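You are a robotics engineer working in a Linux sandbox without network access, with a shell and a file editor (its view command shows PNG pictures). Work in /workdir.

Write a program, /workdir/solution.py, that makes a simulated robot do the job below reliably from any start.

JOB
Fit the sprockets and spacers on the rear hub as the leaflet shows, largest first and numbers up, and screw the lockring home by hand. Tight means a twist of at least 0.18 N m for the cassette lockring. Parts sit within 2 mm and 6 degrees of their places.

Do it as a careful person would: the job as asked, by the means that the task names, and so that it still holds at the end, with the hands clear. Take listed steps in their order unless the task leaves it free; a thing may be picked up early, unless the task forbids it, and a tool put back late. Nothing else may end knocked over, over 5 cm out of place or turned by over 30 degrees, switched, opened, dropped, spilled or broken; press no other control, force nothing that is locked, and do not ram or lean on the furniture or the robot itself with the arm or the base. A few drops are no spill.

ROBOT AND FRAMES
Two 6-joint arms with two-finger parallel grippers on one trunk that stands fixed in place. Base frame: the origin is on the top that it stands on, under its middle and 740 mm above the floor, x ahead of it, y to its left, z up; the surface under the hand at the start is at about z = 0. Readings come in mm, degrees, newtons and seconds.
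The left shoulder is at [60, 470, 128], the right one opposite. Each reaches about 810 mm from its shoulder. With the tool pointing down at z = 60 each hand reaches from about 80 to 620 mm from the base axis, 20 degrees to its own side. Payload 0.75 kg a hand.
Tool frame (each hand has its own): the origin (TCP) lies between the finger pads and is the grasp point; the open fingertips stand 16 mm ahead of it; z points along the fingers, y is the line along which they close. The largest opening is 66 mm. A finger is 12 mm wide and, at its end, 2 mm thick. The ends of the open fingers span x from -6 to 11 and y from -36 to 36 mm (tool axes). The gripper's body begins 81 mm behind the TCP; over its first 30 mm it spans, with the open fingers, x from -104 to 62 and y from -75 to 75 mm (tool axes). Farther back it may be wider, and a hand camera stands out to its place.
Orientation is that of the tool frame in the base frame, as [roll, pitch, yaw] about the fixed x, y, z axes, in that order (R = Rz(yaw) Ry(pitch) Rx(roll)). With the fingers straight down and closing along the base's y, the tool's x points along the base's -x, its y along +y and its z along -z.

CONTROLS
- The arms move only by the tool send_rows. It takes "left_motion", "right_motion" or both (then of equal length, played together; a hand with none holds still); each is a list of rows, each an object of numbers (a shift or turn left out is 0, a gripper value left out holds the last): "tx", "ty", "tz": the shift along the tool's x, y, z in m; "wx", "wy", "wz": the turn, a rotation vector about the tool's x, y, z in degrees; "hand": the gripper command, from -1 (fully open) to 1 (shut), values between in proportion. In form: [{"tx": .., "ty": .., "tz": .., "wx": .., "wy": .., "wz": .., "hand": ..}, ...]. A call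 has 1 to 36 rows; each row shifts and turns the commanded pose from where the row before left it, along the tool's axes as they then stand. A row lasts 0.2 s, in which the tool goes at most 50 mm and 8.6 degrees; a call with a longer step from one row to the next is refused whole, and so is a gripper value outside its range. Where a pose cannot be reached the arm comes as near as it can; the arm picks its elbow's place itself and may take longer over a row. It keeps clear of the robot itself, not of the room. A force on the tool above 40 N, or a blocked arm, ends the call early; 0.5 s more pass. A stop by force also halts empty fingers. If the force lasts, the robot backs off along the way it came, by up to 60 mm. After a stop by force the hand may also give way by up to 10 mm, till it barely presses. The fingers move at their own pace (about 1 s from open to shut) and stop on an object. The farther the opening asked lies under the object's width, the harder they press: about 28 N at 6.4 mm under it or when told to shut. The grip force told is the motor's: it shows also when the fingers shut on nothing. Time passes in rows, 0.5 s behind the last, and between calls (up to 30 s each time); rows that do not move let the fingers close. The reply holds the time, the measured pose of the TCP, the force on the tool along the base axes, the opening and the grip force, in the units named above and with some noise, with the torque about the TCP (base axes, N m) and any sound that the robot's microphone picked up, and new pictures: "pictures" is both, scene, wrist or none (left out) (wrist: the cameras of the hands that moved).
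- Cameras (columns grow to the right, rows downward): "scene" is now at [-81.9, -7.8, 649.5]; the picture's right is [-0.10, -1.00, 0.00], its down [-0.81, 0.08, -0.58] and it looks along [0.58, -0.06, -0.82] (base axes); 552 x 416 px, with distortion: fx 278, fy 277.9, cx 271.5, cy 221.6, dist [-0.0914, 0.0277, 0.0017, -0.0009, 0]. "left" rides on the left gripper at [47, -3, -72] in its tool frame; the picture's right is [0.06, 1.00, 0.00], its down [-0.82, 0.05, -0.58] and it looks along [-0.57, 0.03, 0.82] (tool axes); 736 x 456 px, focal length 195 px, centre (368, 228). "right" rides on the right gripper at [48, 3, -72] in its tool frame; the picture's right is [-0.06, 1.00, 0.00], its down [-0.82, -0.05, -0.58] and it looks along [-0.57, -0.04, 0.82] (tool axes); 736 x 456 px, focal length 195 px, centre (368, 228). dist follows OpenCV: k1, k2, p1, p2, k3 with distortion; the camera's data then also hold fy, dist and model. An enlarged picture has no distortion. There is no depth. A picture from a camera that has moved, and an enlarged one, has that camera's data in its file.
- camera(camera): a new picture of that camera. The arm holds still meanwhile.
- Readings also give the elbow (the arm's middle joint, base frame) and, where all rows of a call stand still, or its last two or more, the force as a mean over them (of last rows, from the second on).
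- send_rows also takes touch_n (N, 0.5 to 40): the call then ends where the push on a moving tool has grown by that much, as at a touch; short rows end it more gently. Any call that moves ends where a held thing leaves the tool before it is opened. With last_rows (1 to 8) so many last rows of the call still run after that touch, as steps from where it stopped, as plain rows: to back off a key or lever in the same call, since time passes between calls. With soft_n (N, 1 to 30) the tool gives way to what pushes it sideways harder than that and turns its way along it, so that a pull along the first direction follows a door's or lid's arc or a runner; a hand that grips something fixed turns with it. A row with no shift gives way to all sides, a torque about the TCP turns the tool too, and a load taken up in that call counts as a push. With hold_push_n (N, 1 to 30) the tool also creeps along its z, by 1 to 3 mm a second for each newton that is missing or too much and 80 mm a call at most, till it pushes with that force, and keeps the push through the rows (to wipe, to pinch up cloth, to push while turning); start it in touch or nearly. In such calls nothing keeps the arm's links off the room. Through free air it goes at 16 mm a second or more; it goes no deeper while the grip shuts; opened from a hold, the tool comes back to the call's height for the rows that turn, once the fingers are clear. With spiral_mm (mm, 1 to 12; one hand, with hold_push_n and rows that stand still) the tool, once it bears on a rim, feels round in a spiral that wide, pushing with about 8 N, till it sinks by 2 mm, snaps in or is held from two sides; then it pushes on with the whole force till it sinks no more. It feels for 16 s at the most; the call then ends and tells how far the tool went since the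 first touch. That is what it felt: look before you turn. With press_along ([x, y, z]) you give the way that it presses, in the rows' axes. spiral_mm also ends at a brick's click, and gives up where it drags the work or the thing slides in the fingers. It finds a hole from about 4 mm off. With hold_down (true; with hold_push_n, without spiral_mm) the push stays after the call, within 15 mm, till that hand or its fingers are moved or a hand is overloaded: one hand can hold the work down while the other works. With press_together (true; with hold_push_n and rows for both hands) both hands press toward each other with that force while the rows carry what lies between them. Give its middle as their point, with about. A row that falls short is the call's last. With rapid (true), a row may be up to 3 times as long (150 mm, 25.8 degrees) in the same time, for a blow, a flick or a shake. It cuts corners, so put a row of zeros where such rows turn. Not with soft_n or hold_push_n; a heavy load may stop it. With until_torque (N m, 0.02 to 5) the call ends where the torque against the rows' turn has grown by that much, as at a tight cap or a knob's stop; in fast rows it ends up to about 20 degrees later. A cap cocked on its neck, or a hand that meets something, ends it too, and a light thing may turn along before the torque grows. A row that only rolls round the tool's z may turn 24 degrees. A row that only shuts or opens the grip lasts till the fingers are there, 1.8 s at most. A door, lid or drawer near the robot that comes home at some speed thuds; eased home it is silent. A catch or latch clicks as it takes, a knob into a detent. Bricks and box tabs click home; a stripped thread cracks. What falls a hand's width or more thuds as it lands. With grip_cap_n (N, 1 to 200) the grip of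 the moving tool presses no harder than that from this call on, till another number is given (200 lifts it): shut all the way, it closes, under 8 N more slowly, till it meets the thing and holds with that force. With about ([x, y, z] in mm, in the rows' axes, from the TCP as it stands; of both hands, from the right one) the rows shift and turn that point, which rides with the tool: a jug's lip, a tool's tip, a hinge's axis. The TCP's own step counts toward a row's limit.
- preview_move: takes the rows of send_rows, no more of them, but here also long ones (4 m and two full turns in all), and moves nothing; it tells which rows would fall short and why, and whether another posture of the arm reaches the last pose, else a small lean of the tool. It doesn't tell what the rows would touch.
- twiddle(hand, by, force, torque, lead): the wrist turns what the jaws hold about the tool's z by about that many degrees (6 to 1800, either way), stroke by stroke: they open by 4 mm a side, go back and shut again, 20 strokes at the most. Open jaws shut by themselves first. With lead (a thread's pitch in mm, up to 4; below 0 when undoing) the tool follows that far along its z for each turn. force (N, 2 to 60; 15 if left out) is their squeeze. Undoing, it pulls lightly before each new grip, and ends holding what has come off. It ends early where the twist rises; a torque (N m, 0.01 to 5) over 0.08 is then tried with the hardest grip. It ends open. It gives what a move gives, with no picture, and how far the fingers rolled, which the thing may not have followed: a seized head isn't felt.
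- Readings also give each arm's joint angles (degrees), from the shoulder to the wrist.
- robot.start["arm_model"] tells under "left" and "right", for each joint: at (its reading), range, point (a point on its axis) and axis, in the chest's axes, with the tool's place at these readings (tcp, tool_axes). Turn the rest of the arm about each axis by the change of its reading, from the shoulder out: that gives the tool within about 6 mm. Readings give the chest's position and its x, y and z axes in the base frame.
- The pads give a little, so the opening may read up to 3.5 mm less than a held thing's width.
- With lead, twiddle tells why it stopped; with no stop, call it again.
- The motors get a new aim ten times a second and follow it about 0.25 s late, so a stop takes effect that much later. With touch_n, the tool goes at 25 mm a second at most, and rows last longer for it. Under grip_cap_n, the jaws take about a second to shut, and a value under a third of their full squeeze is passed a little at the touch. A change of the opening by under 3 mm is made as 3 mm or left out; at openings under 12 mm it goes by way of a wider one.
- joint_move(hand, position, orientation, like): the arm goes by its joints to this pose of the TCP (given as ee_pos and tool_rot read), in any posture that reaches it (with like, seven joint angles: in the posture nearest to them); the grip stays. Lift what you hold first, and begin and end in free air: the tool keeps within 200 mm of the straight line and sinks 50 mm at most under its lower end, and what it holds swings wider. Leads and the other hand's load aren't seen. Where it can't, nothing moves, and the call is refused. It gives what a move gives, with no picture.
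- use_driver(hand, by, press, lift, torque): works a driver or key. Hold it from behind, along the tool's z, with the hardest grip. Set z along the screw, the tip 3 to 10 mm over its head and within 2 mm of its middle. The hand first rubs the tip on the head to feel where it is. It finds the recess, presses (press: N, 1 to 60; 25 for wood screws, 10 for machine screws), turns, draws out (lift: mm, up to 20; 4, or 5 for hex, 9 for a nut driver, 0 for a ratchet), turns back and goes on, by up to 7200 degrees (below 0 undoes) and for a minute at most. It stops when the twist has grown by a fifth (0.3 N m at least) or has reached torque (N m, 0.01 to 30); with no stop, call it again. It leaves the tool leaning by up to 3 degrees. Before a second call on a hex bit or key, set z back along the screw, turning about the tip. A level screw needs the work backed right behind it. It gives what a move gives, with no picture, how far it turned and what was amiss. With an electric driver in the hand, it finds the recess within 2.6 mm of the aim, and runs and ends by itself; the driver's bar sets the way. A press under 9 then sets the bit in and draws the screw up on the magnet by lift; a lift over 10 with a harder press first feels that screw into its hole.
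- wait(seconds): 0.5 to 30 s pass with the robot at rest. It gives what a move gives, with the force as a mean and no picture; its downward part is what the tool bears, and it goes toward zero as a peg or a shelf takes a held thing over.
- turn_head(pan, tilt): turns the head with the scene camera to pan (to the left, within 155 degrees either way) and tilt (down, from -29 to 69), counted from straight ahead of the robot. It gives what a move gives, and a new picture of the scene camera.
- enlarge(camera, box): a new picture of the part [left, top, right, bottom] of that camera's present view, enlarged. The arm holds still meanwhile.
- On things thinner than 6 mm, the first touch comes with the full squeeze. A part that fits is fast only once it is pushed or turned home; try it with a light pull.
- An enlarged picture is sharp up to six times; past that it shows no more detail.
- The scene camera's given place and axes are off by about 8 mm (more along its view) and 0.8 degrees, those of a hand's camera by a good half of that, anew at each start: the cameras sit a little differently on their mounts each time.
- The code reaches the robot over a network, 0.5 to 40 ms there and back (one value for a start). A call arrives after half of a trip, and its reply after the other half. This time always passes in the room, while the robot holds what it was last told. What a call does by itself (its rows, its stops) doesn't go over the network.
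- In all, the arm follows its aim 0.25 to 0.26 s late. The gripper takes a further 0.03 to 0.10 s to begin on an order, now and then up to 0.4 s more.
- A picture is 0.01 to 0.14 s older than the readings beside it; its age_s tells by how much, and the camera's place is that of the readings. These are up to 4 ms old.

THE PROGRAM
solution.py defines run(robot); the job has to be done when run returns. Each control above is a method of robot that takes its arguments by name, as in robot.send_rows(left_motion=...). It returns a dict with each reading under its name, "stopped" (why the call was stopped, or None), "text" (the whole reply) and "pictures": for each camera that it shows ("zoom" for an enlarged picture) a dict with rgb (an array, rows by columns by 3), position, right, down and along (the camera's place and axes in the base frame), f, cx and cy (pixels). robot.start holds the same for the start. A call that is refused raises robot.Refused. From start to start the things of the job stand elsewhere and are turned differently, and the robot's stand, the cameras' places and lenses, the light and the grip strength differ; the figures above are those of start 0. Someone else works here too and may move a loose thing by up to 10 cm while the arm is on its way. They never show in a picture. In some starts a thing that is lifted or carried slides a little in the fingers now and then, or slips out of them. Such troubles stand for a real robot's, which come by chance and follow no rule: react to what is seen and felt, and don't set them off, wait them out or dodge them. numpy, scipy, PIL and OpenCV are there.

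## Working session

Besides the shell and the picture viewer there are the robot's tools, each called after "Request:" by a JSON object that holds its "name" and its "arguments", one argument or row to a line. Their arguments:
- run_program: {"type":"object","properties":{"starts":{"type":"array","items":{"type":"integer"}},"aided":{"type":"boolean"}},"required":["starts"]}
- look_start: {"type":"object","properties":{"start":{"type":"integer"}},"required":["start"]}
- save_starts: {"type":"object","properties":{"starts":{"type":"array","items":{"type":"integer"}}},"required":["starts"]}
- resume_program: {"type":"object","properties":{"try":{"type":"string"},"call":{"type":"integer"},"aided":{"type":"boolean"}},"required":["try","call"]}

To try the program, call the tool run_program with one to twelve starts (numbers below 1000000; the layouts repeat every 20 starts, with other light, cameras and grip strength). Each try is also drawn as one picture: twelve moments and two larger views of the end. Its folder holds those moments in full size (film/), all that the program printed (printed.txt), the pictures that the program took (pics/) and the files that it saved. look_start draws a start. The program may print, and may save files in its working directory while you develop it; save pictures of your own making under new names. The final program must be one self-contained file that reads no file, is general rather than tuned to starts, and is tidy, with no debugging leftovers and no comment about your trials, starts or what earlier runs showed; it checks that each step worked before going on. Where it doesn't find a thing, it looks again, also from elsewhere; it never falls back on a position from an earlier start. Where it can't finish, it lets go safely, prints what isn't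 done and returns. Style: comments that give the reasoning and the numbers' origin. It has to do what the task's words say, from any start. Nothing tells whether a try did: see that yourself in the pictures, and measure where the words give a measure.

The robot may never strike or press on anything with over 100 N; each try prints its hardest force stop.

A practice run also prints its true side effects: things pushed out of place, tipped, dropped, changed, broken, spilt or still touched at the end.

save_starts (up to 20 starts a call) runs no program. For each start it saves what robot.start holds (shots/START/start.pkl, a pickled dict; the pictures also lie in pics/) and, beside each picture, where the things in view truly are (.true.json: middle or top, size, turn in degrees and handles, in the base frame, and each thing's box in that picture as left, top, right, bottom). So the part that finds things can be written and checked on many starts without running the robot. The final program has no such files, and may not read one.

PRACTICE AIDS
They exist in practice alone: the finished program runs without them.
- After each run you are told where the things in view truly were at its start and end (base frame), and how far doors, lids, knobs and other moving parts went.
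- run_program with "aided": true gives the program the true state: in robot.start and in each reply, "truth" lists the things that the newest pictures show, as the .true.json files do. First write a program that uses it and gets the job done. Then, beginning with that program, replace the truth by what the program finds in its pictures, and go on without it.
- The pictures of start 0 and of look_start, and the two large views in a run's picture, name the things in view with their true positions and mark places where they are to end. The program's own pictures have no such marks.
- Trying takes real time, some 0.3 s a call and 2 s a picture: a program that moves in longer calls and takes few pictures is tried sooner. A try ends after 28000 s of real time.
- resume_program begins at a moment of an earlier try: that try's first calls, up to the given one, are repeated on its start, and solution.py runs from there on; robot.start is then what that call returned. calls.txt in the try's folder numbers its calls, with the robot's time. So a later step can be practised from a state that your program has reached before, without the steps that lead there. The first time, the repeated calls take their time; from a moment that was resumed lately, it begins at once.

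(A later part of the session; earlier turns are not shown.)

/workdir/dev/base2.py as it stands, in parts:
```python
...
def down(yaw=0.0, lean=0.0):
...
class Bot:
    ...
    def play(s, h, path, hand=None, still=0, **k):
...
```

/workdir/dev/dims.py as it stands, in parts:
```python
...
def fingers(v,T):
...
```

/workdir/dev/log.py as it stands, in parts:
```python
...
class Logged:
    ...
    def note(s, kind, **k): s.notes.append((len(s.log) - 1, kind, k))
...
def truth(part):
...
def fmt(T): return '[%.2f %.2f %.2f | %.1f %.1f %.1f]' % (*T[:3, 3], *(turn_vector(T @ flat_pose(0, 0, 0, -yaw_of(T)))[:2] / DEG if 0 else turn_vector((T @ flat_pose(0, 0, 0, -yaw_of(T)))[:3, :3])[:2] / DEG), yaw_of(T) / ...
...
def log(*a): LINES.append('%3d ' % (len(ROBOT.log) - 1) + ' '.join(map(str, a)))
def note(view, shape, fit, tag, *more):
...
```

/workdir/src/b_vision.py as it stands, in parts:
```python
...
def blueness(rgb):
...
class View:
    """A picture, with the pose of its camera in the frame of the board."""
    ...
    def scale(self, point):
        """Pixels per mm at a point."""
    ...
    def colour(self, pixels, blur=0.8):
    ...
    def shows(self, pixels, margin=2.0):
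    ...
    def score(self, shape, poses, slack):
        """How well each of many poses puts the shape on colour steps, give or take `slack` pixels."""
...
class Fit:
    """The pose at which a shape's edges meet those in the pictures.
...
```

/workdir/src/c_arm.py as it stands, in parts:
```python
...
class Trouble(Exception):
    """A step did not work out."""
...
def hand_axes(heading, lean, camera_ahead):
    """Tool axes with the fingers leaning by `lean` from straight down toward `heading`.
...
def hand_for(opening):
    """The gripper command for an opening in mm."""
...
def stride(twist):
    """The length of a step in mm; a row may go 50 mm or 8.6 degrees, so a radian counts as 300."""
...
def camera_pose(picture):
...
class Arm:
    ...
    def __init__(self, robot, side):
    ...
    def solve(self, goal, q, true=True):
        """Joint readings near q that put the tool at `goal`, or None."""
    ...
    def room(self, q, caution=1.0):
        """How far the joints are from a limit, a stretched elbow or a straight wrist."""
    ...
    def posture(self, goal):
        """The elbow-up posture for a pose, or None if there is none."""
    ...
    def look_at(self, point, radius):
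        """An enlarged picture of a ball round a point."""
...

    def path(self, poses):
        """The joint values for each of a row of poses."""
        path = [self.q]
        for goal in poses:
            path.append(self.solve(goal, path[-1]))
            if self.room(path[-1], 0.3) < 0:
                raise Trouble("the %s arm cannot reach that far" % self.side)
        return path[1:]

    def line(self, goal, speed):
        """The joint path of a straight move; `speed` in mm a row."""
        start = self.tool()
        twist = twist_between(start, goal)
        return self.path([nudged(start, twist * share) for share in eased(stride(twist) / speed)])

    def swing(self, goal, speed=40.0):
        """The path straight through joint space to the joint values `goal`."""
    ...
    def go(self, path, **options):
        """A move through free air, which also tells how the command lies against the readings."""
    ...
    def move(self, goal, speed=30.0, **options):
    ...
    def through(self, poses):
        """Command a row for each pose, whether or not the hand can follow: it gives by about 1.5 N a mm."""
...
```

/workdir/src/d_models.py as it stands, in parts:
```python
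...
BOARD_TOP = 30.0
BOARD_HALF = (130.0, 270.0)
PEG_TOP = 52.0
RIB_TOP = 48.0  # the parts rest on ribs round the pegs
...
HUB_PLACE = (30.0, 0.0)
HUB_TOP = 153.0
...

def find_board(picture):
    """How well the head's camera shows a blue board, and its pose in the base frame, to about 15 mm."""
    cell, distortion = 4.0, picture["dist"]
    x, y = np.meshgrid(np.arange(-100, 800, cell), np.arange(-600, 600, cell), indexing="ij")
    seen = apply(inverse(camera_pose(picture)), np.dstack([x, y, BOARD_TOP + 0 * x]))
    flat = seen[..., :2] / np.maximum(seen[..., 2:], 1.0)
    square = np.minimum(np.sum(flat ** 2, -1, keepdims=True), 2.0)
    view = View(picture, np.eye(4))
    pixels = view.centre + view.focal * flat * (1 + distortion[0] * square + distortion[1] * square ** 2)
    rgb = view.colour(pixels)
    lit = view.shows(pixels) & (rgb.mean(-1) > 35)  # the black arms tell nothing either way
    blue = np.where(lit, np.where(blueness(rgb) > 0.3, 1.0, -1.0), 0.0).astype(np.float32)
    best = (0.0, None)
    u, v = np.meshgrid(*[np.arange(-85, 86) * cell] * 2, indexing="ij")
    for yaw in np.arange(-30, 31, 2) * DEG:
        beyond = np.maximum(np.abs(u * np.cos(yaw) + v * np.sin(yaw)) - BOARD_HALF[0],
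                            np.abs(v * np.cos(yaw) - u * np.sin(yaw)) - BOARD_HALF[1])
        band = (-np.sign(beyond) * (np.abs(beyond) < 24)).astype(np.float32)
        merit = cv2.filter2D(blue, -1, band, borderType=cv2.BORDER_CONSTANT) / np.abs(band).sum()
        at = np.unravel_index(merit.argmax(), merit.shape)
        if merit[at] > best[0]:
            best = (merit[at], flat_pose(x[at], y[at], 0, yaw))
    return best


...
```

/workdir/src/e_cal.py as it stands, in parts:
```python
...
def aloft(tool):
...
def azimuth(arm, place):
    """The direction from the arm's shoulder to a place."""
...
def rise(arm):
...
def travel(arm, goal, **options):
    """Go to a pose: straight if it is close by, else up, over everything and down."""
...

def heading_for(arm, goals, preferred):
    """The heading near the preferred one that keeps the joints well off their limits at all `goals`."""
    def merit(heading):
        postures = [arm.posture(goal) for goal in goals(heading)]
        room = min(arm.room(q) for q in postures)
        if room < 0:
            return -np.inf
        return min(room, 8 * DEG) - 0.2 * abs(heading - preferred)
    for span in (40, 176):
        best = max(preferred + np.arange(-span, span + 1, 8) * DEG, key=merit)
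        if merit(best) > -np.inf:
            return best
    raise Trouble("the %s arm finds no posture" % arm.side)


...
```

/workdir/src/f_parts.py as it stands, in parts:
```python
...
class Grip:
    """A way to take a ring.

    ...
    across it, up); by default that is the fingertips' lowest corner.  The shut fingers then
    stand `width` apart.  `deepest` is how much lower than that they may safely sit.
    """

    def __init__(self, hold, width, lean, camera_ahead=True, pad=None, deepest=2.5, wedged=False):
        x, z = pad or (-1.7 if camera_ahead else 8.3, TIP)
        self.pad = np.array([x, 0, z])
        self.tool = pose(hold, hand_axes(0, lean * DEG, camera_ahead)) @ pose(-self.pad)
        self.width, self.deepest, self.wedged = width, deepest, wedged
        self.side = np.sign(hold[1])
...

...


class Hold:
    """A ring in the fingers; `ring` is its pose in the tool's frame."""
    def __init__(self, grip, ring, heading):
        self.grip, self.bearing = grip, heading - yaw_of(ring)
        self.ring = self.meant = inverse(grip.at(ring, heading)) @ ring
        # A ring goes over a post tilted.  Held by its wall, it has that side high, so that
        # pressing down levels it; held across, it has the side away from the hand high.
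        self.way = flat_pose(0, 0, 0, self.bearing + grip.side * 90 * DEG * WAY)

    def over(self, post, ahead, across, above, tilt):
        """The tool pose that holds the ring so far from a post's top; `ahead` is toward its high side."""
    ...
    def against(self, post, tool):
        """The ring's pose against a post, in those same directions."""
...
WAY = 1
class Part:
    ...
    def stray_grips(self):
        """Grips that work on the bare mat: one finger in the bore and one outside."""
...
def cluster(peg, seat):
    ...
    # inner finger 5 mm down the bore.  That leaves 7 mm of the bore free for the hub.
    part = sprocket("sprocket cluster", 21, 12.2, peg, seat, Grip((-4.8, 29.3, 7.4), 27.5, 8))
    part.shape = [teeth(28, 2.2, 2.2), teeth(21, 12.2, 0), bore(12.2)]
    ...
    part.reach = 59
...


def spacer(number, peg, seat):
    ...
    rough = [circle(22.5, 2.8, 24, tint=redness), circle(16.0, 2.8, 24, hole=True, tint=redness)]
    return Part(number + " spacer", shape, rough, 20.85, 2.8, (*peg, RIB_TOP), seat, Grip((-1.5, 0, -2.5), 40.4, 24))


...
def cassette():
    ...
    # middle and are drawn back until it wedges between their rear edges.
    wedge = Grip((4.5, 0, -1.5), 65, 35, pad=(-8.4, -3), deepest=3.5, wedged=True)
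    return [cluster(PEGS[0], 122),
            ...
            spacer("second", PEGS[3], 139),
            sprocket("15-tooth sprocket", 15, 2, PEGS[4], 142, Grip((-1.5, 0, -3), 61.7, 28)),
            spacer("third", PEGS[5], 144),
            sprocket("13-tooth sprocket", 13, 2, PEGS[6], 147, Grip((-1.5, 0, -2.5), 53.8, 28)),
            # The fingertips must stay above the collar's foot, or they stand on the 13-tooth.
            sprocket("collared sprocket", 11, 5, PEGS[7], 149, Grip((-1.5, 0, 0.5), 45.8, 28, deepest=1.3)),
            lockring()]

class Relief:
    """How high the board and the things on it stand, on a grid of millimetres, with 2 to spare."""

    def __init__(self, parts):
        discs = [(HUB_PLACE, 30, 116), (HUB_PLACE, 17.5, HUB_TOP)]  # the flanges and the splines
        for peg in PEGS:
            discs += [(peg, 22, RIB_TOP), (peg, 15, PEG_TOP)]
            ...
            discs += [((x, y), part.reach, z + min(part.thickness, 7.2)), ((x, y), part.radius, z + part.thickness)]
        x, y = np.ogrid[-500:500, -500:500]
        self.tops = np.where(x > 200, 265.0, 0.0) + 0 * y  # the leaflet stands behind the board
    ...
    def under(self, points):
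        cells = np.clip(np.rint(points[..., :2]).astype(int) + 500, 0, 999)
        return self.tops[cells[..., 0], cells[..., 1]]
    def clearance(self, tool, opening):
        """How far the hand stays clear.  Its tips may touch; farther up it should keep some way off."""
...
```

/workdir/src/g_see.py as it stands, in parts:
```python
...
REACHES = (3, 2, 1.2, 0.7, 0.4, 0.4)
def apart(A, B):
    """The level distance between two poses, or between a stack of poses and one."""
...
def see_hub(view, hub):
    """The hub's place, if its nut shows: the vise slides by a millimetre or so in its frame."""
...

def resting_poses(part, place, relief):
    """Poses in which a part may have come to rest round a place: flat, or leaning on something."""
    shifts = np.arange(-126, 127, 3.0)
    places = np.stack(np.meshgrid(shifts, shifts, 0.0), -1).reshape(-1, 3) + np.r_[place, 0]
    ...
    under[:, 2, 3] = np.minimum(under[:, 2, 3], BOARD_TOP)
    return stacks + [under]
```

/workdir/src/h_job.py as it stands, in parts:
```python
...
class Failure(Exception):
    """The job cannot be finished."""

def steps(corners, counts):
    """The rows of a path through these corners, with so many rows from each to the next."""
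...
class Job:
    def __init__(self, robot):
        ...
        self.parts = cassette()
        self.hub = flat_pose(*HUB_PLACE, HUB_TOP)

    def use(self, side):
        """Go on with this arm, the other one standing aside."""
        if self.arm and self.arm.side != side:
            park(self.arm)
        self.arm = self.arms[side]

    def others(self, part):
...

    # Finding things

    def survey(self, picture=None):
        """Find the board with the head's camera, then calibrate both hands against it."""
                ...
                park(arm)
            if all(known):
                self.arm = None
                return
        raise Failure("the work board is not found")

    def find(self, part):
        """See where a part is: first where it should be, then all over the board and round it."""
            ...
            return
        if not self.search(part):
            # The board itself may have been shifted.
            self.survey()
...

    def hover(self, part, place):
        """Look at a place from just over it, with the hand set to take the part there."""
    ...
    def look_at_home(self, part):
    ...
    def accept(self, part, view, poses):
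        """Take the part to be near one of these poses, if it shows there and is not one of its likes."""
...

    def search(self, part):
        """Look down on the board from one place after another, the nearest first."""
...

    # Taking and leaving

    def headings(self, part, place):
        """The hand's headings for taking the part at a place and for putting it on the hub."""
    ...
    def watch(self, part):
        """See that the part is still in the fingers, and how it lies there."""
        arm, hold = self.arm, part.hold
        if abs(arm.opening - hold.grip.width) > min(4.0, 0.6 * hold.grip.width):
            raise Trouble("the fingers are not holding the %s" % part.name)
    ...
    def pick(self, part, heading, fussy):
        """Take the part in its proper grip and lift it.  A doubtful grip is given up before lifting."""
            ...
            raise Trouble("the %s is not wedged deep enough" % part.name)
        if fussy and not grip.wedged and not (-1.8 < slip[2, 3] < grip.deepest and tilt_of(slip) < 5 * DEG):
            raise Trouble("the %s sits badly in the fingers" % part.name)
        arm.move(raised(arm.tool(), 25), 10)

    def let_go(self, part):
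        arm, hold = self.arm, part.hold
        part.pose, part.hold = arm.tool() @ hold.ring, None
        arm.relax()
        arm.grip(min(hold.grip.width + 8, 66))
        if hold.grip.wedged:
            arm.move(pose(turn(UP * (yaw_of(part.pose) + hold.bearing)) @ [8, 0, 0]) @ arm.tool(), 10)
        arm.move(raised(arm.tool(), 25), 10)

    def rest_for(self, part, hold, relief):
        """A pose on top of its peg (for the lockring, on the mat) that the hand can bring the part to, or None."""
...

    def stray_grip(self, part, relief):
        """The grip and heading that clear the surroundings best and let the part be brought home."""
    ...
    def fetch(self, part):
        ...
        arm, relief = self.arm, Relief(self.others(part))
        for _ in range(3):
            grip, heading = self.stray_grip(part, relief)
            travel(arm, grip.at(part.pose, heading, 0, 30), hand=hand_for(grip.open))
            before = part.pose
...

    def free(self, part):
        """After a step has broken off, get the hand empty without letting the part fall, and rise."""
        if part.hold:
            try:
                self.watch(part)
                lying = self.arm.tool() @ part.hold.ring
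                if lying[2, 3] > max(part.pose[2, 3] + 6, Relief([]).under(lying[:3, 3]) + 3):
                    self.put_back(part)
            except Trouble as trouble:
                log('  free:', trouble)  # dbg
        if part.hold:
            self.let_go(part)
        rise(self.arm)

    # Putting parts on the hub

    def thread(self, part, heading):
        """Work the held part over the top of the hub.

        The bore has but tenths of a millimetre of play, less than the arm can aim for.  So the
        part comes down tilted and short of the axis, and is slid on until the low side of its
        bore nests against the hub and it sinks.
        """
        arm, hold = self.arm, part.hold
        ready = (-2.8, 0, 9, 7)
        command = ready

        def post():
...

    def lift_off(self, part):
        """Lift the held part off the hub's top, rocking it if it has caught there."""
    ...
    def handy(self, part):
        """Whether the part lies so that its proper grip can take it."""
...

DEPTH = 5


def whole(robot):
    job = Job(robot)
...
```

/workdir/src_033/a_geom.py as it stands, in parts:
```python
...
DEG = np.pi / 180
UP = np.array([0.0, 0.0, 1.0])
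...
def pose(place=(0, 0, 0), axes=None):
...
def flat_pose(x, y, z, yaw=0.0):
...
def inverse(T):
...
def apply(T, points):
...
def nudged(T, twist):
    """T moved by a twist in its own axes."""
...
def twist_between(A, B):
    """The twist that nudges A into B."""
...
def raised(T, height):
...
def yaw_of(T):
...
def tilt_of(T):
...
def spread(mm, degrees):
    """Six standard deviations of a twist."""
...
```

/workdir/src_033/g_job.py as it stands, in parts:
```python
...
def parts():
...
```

View /tmp/a.png

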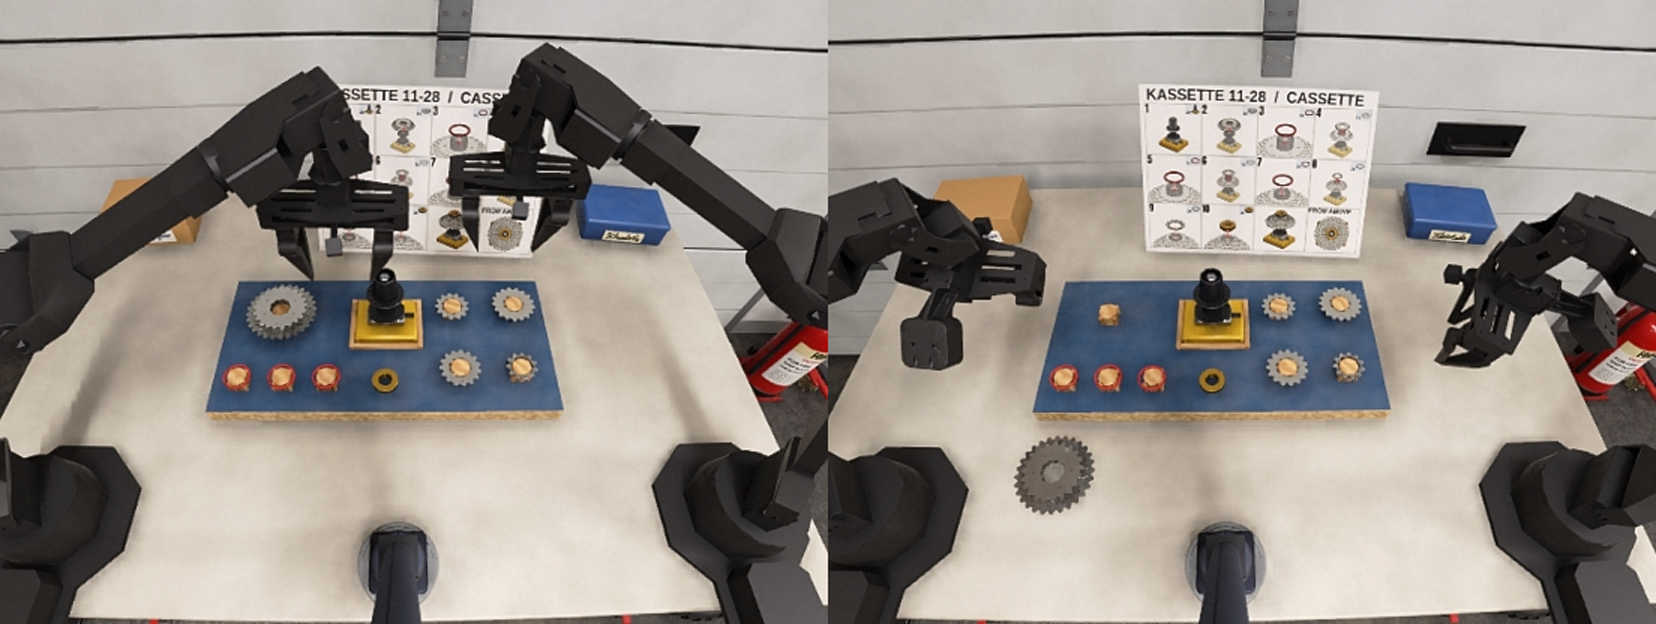

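```bash
cd /workdir && python3 - <<'E'
def edit(p, pairs):
    s=open(p).read()
    for a,b in pairs:
        if isinstance(a,tuple):
            i=s.index(a[0]); j=s.index(a[1],i); s=s[:i]+b+s[j:]
        else:
            assert a in s,(p,a); s=s.replace(a,b)
    open(p,'w').write(s)
open('/workdir/dev/ed.py','w').write('''def edit(p, pairs):
    p='/workdir/src/'+p; s=open(p).read()
    for a,b in pairs:
        if isinstance(a,tuple):
            i=s.index(a[0]); j=s.index(a[1],i); s=s[:i]+b+s[j:]
        else:
            assert a in s,(p,a); s=s.replace(a,b)
    open(p,'w').write(s)
''')
edit('src/c_arm.py',[(("    def path(self, poses):","    def line("),'''    def path(self, poses):
        """The joint values for a row of poses, with more rows put in where a step is too long."""
        path, before = [self.q], self.tool()
        for goal in poses:
            twist = twist_between(before, goal)
            count = 1 + int(stride(twist) / 36)
            for share in np.arange(1, count + 1) / count:
                path.append(self.solve(nudged(before, twist * share), path[-1]))
                if self.room(path[-1], 0.3) < 0:
                    raise Trouble("the %s arm cannot reach that far" % self.side)
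            before = goal
        return path[1:]

''')])
edit('src/d_models.py',[(("def find_board(picture):","    best = (0.0, None)"),'''def scene_colours(picture, points):
    """The colours that the head's camera sees at points of the base frame, and where they tell anything."""
    seen = apply(inverse(camera_pose(picture)), points)
    flat = seen[..., :2] / np.maximum(seen[..., 2:], 1.0)
    square = np.minimum(np.sum(flat ** 2, -1, keepdims=True), 2.0)
    view, distortion = View(picture, np.eye(4)), picture["dist"]
    pixels = view.centre + view.focal * flat * (1 + distortion[0] * square + distortion[1] * square ** 2)
    rgb = view.colour(pixels)
    return rgb, view.shows(pixels) & (rgb.mean(-1) > 35)  # the arms are black


def find_board(picture):
    """How well the head's camera shows a blue board, and its pose in the base frame, to about 15 mm."""
    cell = 4.0
    x, y = np.meshgrid(np.arange(-100, 800, cell), np.arange(-600, 600, cell), indexing="ij")
    rgb, lit = scene_colours(picture, np.dstack([x, y, BOARD_TOP + 0 * x]))
    blue = np.where(lit, np.where(blueness(rgb) > 0.3, 1.0, -1.0), 0.0).astype(np.float32)
''')])
edit('src/f_parts.py',[
("Grip((-1.5, 0, -2.5), 40.4, 24))","Grip((-1.5, 0, -4.2), 40.4, 24))"),
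("Grip((-1.5, 0, -3), 61.7, 28)","Grip((-1.5, 0, -4.5), 61.7, 28)"),
("Grip((-1.5, 0, -2.5), 53.8, 28)","Grip((-1.5, 0, -4.2), 53.8, 28)"),
("pad=None, deepest=2.5, wedged=False):","pad=None, play=(-2.5, 2.2), wedged=False):"),
("self.width, self.deepest, self.wedged = width, deepest, wedged","self.width, self.play, self.wedged = width, play, wedged"),
("`deepest` is how much lower than that they may safely sit.","`play` is how much lower and higher the ring may safely sit in them."),
("Grip((-4.8, 29.3, 7.4), 27.5, 8))","Grip((-4.8, 29.3, 7.4), 27.5, 8, play=(-1.2, 3)))"),
("pad=(-8.4, -3), deepest=3.5, wedged=True)","pad=(-8.4, -3), wedged=True)"),
("Grip((-1.5, 0, 0.5), 45.8, 28, deepest=1.3)","Grip((-1.5, 0, 0.3), 45.8, 28, play=(-1.5, 1.3))"),
(" * 90 * DEG * WAY)"," * 90 * DEG)"),("WAY = 1\n\n\n",""),
("    def __init__(self, parts):\n        discs = [(HUB_PLACE, 30, 116), (HUB_PLACE, 17.5, HUB_TOP)]  # the flanges and the splines\n",
 "    def __init__(self, parts, board):\n        discs = [(HUB_PLACE, 30, 116), (HUB_PLACE, 17.5, HUB_TOP)]  # the flanges and the splines\n"
 "        for place, radius in (((0, 0, 0), 55), ((60, 470, 0), 100), ((60, -470, 0), 100)):  # the trunk and the shoulders\n"
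 "            discs.append((apply(inverse(board), place)[:2], radius, 400))\n"),
("x, y = np.ogrid[-500:500, -500:500]","x, y = np.ogrid[-700:700, -700:700]"),
("astype(int) + 500, 0, 999)","astype(int) + 700, 0, 1399)"),
])
edit('src/g_see.py',[
("def resting_poses(part, place, relief):","def resting_poses(part, place, span, relief):"),
("np.arange(-126, 127, 3.0)","np.arange(-span, span + 1, 3.0)"),
("    return stacks + [under]\n",'''    return stacks + [under]


def changes(before, after, board, part, others):
    """Places where the head's camera sees something new of the part's size, the plainest first."""
    cell = 3.0
    x, y = np.meshgrid(np.arange(-400, 200, cell), np.arange(-550, 550, cell), indexing="ij")
    z = BOARD_TOP * ((np.abs(x) < BOARD_HALF[0] + 15) & (np.abs(y) < BOARD_HALF[1] + 10))
    (old, was_lit), (new, lit) = (scene_colours(picture, apply(board, np.dstack([x, y, z]))) for picture in (before, after))
    lit = cv2.erode((lit & was_lit).astype(np.uint8), np.ones((5, 5))) > 0
    new = new * np.median(old[lit] / np.maximum(new[lit], 1), 0)
    # The arms do not park exactly alike, so a colour only counts as new if no neighbouring cell had it.
    near = np.ones((3, 3))
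    step = np.linalg.norm(new - np.clip(new, cv2.erode(old, near), cv2.dilate(old, near)), axis=-1)
    change = lit * np.clip(step / 30 - 0.25, 0, 1)
    # The hub, the emptied pegs and the parts that have been moved have changed as well.
    for other in others + [part]:
        if apart(other.pose, other.home) > 5 or other is part:
            for place in (other.home,) if other is part else (other.home, other.pose):
                eye = apply(inverse(board), after["position"])
                u, v, _ = eye + (place[:3, 3] - eye) * (eye[2] - BOARD_TOP) / (eye[2] - place[2, 3] - other.thickness / 2)
                change[np.hypot(x - u, y - v) < 1.15 * other.reach + 8] *= 0.15
    size = 2 * int(part.reach / cell + 1) + 1
    merit = cv2.filter2D(change, -1, cv2.getStructuringElement(cv2.MORPH_ELLIPSE, (size, size)).astype(float))
    places = []
    for _ in range(4):
        at = np.unravel_index(merit.argmax(), merit.shape)
        places.append(np.array([x[at], y[at]]))
        log('   change', places[-1], '%.0f' % merit[at])  # dbg
        merit[np.hypot(x - x[at], y - y[at]) < part.reach + 15] = 0
    return places
''')])
edit('src/h_job.py',[
('''            if all(known):
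                self.arm = None
                return
''','''            if all(known):
                self.arm, self.board = None, board
                self.laid_out = self.scene()
                return
'''),
('''        self.hub = flat_pose(*HUB_PLACE, HUB_TOP)

''','''        self.hub = flat_pose(*HUB_PLACE, HUB_TOP)
        self.board = self.laid_out = None  # its pose in the base frame, and a picture of it

'''),
('''    # Finding things

''','''    def relief(self, part):
        return Relief(self.others(part), self.board)

    # Finding things

    def scene(self):
        """A picture of the table with both arms out of the way."""
        self.use(None)
        return self.robot.camera(camera="scene")["pictures"]["scene"]

'''),
("        self.arm = self.arms[side]\n","        self.arm = self.arms.get(side)\n"),
(("        if not self.search(part):\n            # The board","    def hover("),'''        picture = self.scene()
        merit, board = find_board(picture)
        if merit > 0.45 and (apart(board, self.board) > 12 or abs(yaw_of(board) - yaw_of(self.board)) > 5 * DEG):
            self.survey(picture)  # the board itself has been shifted
            if self.look_at_home(part):
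                return
        # Where the head's camera sees a change; then where it cannot: round the hub and under other parts.
        places = [(place, 33) for place in changes(self.laid_out, picture, self.board, part, self.others(part))]
        sweep = [np.array([x, y]) for x in (-80, 70) for y in (-220, -110, 0, 110, 220)]
        places += [(place, 84) for place in sorted(sweep, key=lambda place: np.linalg.norm(place - part.pose[:2, 3]))]
        if not any(self.search(part, place, span) for place, span in places):
            raise Failure("the %s is not found" % part.name)

'''),
(("    def search(self, part):","    # Taking and leaving"),'''    def overlook(self, place, sides):
        """Bring a hand's camera high over a place, or as near to that as an arm gets.  True if one does."""
        for share, side in ((share, side) for share in (1, 0.8, 0.6) for side in sides):
            arm = self.arms[side]

            def poses(heading):
                # Leaning this little, the camera sees what is right below it clear of the fingers.
                axes = hand_axes(heading, 10 * DEG, True)
                return [pose(np.r_[share * place, 285] - axes @ arm.mount[:3, 3], axes)]
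            try:
                heading = heading_for(arm, poses, azimuth(arm, place) if share == 1 else np.arctan2(*place[::-1]))
                if Relief([], self.board).clearance(*poses(heading), 66) > 0:
                    self.use(side)
                    travel(arm, *poses(heading), hand=-1.0)
                    return True
            except Trouble:
                pass
        return False

    def search(self, part, place, span):
        """Look for the part within `span` mm of a place."""
        own = part.side if abs(place[1]) < 60 else "left" if place[1] > 0 else "right"
        if not self.overlook(place, sorted(self.arms, key=own.__ne__)):
            return False
        relief = self.relief(part)
        ground = np.r_[place, min(relief.under(place), RIB_TOP)]
        view = self.arm.look_at(ground, span + part.reach + 10)
        ROBOT.note('overview', cam=view.camera, place=place, span=span, board=self.board, part=part.name, truth=truth(part), others=[p.pose for p in self.parts], hidden=view.hidden > 0)  # dbg
        stacks = resting_poses(part, place, span, relief)
        poses = np.vstack(stacks)
        merit = np.concatenate([view.score(part.rough, stack, 3.2 * view.scale(ground)) for stack in stacks])
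        for other in self.others(part):
            merit[apart(poses, other.pose) < 9] = -np.inf
        for _ in range(2):
            best = poses[merit.argmax()]
            near = apart(poses, best) < 12
            if self.accept(part, self.arm.look_at(best[:3, 3], part.reach + 15), poses[near]):
                return True
            merit[near] = -np.inf
        return False

'''),
("not (-1.8 < slip[2, 3] < grip.deepest and","not (grip.play[0] < slip[2, 3] < grip.play[1] and"),
('''        arm.move(raised(arm.tool(), 25), 10)

    def let_go''','''        arm.move(raised(arm.tool(), 25), 10)
        rise(arm)
        self.watch(part)
        if fussy and not grip.wedged and (inverse(part.hold.meant) @ part.hold.ring)[2, 3] < grip.play[0] - 1:
            raise Trouble("the %s has slid down in the fingers" % part.name)

    def let_go'''),
('''        arm.move(raised(arm.tool(), 25), 10)

    def rest_for''','''        arm.move(raised(arm.tool(), 25), 10)
        if hold.grip.wedged:
            # The fingers cannot open any wider, so it may have stayed wedged between them.
            guess = arm.tool() @ hold.ring
            fit = Fit([(arm.look_at(guess[:3, 3], part.reach + 8), part.shape)], guess, spread(3, 6), REACHES)
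            log('  wedged still? %.2f' % fit.share)  # dbg
            if fit.share > 0.5:
                part.hold = hold
                arm.grip(0)
                raise Trouble("the %s sticks in the fingers" % part.name)

    def rest_for'''),
(("    def rest_for(self, part, hold, relief):","    def stray_grip("),'''    def rest_for(self, part, arm, hold, relief):
        """A pose on top of its peg (for the lockring, on the mat) that the hand can bring the part to, or None."""
        place = np.r_[part.home[:2, 3], PEG_TOP if part.home[2, 3] == RIB_TOP else BOARD_TOP]
        for heading in (-8,) if part.teeth else sorted(range(-188, 172, 30), key=abs):
            post = part.post(place, heading * DEG - hold.bearing)
            tool = hold.over(post, 0, 0, 0, 0)
            if (relief.clearance(tool, hold.grip.width + 8) > -1
                    and reaches(arm, [tool, aloft(hold.over(post, 0, 0, 0, 7))], 3 * DEG)):
                return post
        return None

    def put_back(self, part):
        """Set the held part down in its own place."""
        arm, hold = self.arm, part.hold
        post, swung = self.rest_for(part, arm, hold, self.relief(part)), False
        if post is None:
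            # It has swung too far in the fingers to be levelled; setting it down swings it back.
            hold.ring, swung = pose(hold.ring[:3, 3], hold.meant[:3, :3]), True
            post = self.rest_for(part, arm, hold, self.relief(part))
        if post is None:
            raise Trouble("the %s cannot be brought back" % part.name)
        travel(arm, hold.over(post, 0, 0, 25, 0))
        if not swung:
            self.watch(part)
        if post[2, 3] == PEG_TOP:
            arm.move(hold.over(post, *POISED), 5)
            self.slide_on(part, post)
        else:
            arm.move(hold.over(post, 0, 0, 6, 0), 5)
            arm.through([hold.over(post, 0, 0, above, 0) for above in np.linspace(5, -2, 6)])
        log('  put back', fmt(hold.against(post, arm.tool())))  # dbg
        self.let_go(part)

'''),
(("    def stray_grip(self, part, relief):","        for _ in range(3):\n            grip, heading"),'''    def stray_grip(self, part):
        """The arm, grip and heading that clear the surroundings best and let the part be brought home."""
        relief = self.relief(part)

        def merit(grip, heading):
            clear = min(relief.clearance(grip.at(part.pose, heading, 0, above), grip.open) for above in (0, 10, 25))
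            return min(clear, 1.0) - tilt_of(grip.at(part.pose, heading) @ pose(axes=np.diag([1, -1, -1])))
        choices = [(merit(grip, heading), grip, heading) for grip in part.stray_grips() for heading in np.arange(0, 360, 15) * DEG]
        for worth, grip, heading in sorted(choices, key=lambda choice: -choice[0]):
            for side in sorted(self.arms, key=part.side.__ne__):
                arm, goal = self.arms[side], grip.at(part.pose, heading)
                if (worth > -4 and reaches(arm, [goal, aloft(grip.at(part.pose, heading, 0, 30))], 5 * DEG)
                        and self.rest_for(part, arm, Hold(grip, part.pose, heading), relief) is not None):
                    log('  stray grip', side, fmt(grip.tool), 'heading %.0f merit %.1f' % (heading / DEG, worth))  # dbg
                    return arm, grip, heading
        raise Failure("the %s lies where the hand cannot take it" % part.name)

    def fetch(self, part):
        """Bring a part that has strayed back to its place, where it can be taken in the proper grip."""
'''),
("            grip, heading = self.stray_grip(part, relief)\n","            arm, grip, heading = self.stray_grip(part)\n            self.use(arm.side)\n"),
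(("    def free(self, part):","    # Putting parts on the hub"),'''    def free(self, part):
        """After a step has broken off, get the hand empty without letting the part fall, and rise."""
        for careful in (True, True, False):
            try:
                if part.hold and careful and self.holds(part):
                    self.watch(part)
                    height = (self.arm.tool() @ part.hold.ring)[2, 3]
                    if height > part.hold.taken_at + 6 and not self.hangs_on_hub(part):
                        self.put_back(part)
                if part.hold:
                    self.let_go(part)
                if self.arm:
                    rise(self.arm)
                return
            except Trouble as trouble:
                log('  free:', trouble)  # dbg
        raise Failure("the hand does not come free")

    def holds(self, part):
        width = part.hold.grip.width
        return abs(self.arm.opening - width) < min(4.0, 0.6 * width)

    def hangs_on_hub(self, part):
        held = self.arm.tool() @ part.hold.ring
        return apart(held, self.hub) < 3 and held[2, 3] < HUB_TOP + 2

'''),
("        if abs(arm.opening - hold.grip.width) > min(4.0, 0.6 * hold.grip.width):","        if not self.holds(part):"),
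(("    def thread(self, part, heading):","    def lift_off("),'''    def slide_on(self, part, post):
        """Work the held part, poised over a post, down onto it.

        The bore has but tenths of a millimetre of play on the hub, less than the arm can aim for.
        So the part comes down tilted and short of the axis, and is slid on until the low side of
        its bore nests against the post and it sinks.  Then it is levelled and stirred down.
        """
        arm, hold, command = self.arm, part.hold, POISED

        def press(corners, counts):
            nonlocal command
            arm.through([hold.over(post, *row) for row in steps([command] + corners, counts)])
            command = corners[-1]
            log('  press ', fmt(hold.against(post, arm.tool())), np.array(command))  # dbg
            return hold.against(post, arm.tool())[:3, 3]
        x, y, z = press([(POISED[0], 0, -4, 7)], [7])
        # Friction holds the part 2 to 4 mm behind the command, so each push makes up for the last.
        ahead, across = -0.8, 0.0
        for tilt in (7, 6, 4.5, 3, 1.5):
            if z < -2.5 or x > 1.5:
                break
            ahead = min(ahead + max(0.6 - x, 0.8), 6.5)
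            across = np.clip(across - 1.2 * (y - np.clip(y, -0.4, 0.4)), -3, 3)
            x, y, z = press([(ahead, across, -4, tilt)], [6 if tilt == 7 else 4])
        for stir in (1, 2.5):
            x, y = np.clip((x, y), -1, 1)
            x, y, z = press([(x + 1, y, -6, 0), (x, y + stir, -6.5, 0), (x - stir, y, -7, 0), (x, y - stir, -7, 0), (x, y, -7, 0)],
                            [4, 3, 3, 3, 2])
            if z < -2.5:
                break

    def thread(self, part, heading):
        """Get the held part over the top of the hub."""
        arm, hold = self.arm, part.hold

        def post():
            return part.post(self.hub[:3, 3], heading - hold.bearing)
        travel(arm, hold.over(post(), POISED[0], 0, 24, POISED[3]))
        for _ in range(5):
            log('  attempt ')  # dbg
            arm.move(hold.over(post(), *POISED), 5)
            self.hub = see_hub(self.watch(part), self.hub)
            self.slide_on(part, post())
            self.watch(part)
            where = hold.against(post(), arm.tool())
            if where[2, 3] < -1.7:
                log('  on', fmt(where))  # dbg
                return
            if hold.grip.side and tilt_of(where) > 3.5 * DEG and np.linalg.norm(where[:2, 3]) < 1.5:
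                log('  cocked', fmt(where))  # dbg
                return  # it is cocked on the hub; pulling would strip it from the fingers, pressing frees it
            self.lift_off(part)
            if tilt_of(inverse(hold.meant) @ hold.ring) > 15 * DEG:
                break
        arm.move(raised(arm.tool(), 10), 10)
        raise Trouble("the %s does not go on" % part.name)

'''),
("DEPTH = 5\n\n\n",""),
("def steps(corners, counts):",'''# A held ring waits so far short of a post's axis, beside it and above it, tilted by so many degrees.
POISED = (-2.8, 0, 9, 7)


def steps(corners, counts):'''),
])
edit('src/f_parts.py',[("        self.grip, self.bearing = grip, heading - yaw_of(ring)\n","        self.grip, self.bearing, self.taken_at = grip, heading - yaw_of(ring), ring[2, 3]\n")])
edit('src/e_cal.py',[("def heading_for(",'''def reaches(arm, goals, room):
    return all(arm.room(arm.posture(goal)) > room for goal in goals)


def heading_for(''')])
E
cat > dev/x19.py <<'E'
def true_pose(part, job):
    job.scene(); return truth(part)
def experiment(robot):
    job = Job(robot); job.survey(robot.start["pictures"]["scene"])
    rng = np.random.default_rng(int(abs(robot.start['left_ee_pos'][0]) * 1000))
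    for k in ORDER:
        part = job.parts[k]; log('== ', part.name)
        try:
            job.find(part)
            first, second = job.headings(part, part.pose)
            travel(job.arm, part.grip.at(part.pose, first, 0, 28), hand=hand_for(part.grip.open))
            job.pick(part, first, False)
            arm, hold = job.arm, part.hold
            goal = hold.over(part.post(job.hub[:3, 3], second - hold.bearing), -2.8, 0, 24, 7)
            path = arm.swing(arm.posture(aloft(goal)))
            def hook(name, kw):
                robot.hook = None
                rows = kw[arm.side + '_motion']; rows[rng.integers(0, max(1, len(rows) - 4))]['hand'] = -1.0
                if part.grip.wedged: rows[0]['tx'] = rows[0]['tx']
                return kw
            robot.hook = hook
            try: arm.go(path)
            except Trouble as t: log('TROUBLE', t)
            if part.grip.wedged and job.holds(part): log('still wedged'); arm.grip(0); job.put_back(part); continue
            part.pose, part.hold = arm.tool() @ hold.ring, None
            log('DROPPED from', fmt(part.pose), true_pose(part, job))
        except Trouble as t:
            log('TROUBLE', t, truth(part)); job.free(part)
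        try:
            for n in range(5):
                try:
                    job.find(part); log('FOUND', fmt(part.pose), truth(part))
                    if apart(part.pose, part.home) < 7 and job.handy(part): log('RECOVERED'); break
                    if apart(part.pose, job.hub) < 3 and part.pose[2, 3] < 148: log('ON HUB'); break
                    job.fetch(part)
                except Trouble as t:
                    log('TROUBLE', t, truth(part)); job.free(part)
        except Failure as f: log('GAVE UP', f, true_pose(part, job))
    job.use(None)
ORDER = (1, 4, 6, 7, 8, 5, 0)
E
./build.sh x19
```

```text
(no output)
```

Request:
{"name": "run_program", "arguments": {
  "starts": [41,46],
  "aided": true
}}

```text
start 41: the program ran to its end; ended at 1170 s after 515 calls; force stops 0; side effects: none; picture: runs/038_start41/film.png
truly, at the start (base frame, mm): sprocket cluster middle [335.0, 245.0, 54.0], turned -90.0 degrees; spacer ring middle [210.0, 295.0, 50.0], turned -90.0 degrees; seventeen-tooth sprocket middle [350.0, -145.0, 49.0], turned -90.0 degrees; spacer ring middle [210.0, 227.0, 50.0], turned -90.0 degrees; fifteen-tooth sprocket middle [225.0, -45.0, 49.0], turned -90.0 degrees; spacer ring middle [210.0, 159.0, 50.0], turned -90.0 degrees; thirteen-tooth sprocket middle [345.0, -40.0, 49.0], turned -90.0 degrees; collared sprocket middle [225.0, -140.0, 51.0], turned -90.0 degrees; cassette lockring middle [208.0, 70.0, 37.0], turned -90.0 degrees; rear hub middle [320.0, 70.0, 92.0], turned -90.0 degrees; cassette work board middle [290.0, 70.0, 26.0], turned -90.0 degrees; cassette leaflet middle [582.0, 89.0, 133.0], turned -87.0 degrees
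truly, at the end (base frame, mm): sprocket cluster middle [336.0, 245.0, 54.0], turned -90.0 degrees; spacer ring middle [216.0, 289.0, 45.0], turned 20.0 degrees; seventeen-tooth sprocket middle [350.0, -145.0, 49.0], turned -90.0 degrees; spacer ring middle [210.0, 227.0, 50.0], turned -90.0 degrees; fifteen-tooth sprocket middle [225.0, -45.0, 49.0], turned -91.0 degrees; spacer ring middle [211.0, 156.0, 50.0], turned 39.0 degrees; thirteen-tooth sprocket middle [345.0, -29.0, 47.0], turned -95.0 degrees; collared sprocket middle [225.0, -141.0, 51.0], turned -89.0 degrees; cassette lockring middle [214.0, 68.0, 37.0], turned -89.0 degrees; rear hub middle [320.0, 70.0, 92.0], turned -90.0 degrees; cassette work board middle [290.0, 70.0, 26.0], turned -90.0 degrees; cassette leaflet middle [582.0, 89.0, 133.0], turned -87.0 degrees; spares tin middle [610.0, -415.0, 28.0], turned -96.0 degrees
truly, parts that move: garage door second panel turns from -150 (shut) to 150 (open) degrees: -0 at the start, -0 to -0 on the way, -0 at the end
515 DONE

start 46: the program ran to its end; ended at 1244 s after 572 calls; force stops 0; side effects: none; picture: runs/038_start46/film.png
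truly, at the start (base frame, mm): sprocket cluster middle [385.0, 245.0, 54.0], turned -90.0 degrees; spacer ring middle [260.0, 295.0, 50.0], turned -90.0 degrees; seventeen-tooth sprocket middle [400.0, -145.0, 49.0], turned -90.0 degrees; spacer ring middle [260.0, 227.0, 50.0], turned -90.0 degrees; fifteen-tooth sprocket middle [275.0, -45.0, 49.0], turned -90.0 degrees; spacer ring middle [260.0, 159.0, 50.0], turned -90.0 degrees; thirteen-tooth sprocket middle [395.0, -40.0, 49.0], turned -90.0 degrees; collared sprocket middle [275.0, -140.0, 51.0], turned -90.0 degrees; cassette lockring middle [258.0, 70.0, 37.0], turned -90.0 degrees; rear hub middle [370.0, 70.0, 92.0], turned -90.0 degrees; cassette work board middle [340.0, 70.0, 26.0], turned -90.0 degrees; cassette leaflet middle [639.0, 177.0, 133.0], turned -91.0 degrees
truly, at the end (base frame, mm): sprocket cluster middle [386.0, 244.0, 54.0], turned -90.0 degrees; spacer ring middle [266.0, 289.0, 45.0], turned -34.0 degrees; seventeen-tooth sprocket middle [400.0, -145.0, 49.0], turned -90.0 degrees; spacer ring middle [260.0, 227.0, 50.0], turned -90.0 degrees; fifteen-tooth sprocket middle [274.0, -44.0, 49.0], turned -94.0 degrees; spacer ring middle [260.0, 157.0, 50.0], turned 63.0 degrees; thirteen-tooth sprocket middle [395.0, -39.0, 49.0], turned -94.0 degrees; collared sprocket middle [276.0, -140.0, 51.0], turned -89.0 degrees; cassette lockring middle [257.0, 70.0, 37.0], turned 170.0 degrees; rear hub middle [370.0, 70.0, 92.0], turned -90.0 degrees; cassette work board middle [340.0, 70.0, 26.0], turned -90.0 degrees; cassette leaflet middle [639.0, 177.0, 133.0], turned -91.0 degrees
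truly, parts that move: garage door second panel turns from -150 (shut) to 150 (open) degrees: -0 at the start, -0 to -0 on the way, -0 at the end
572 DONE
```

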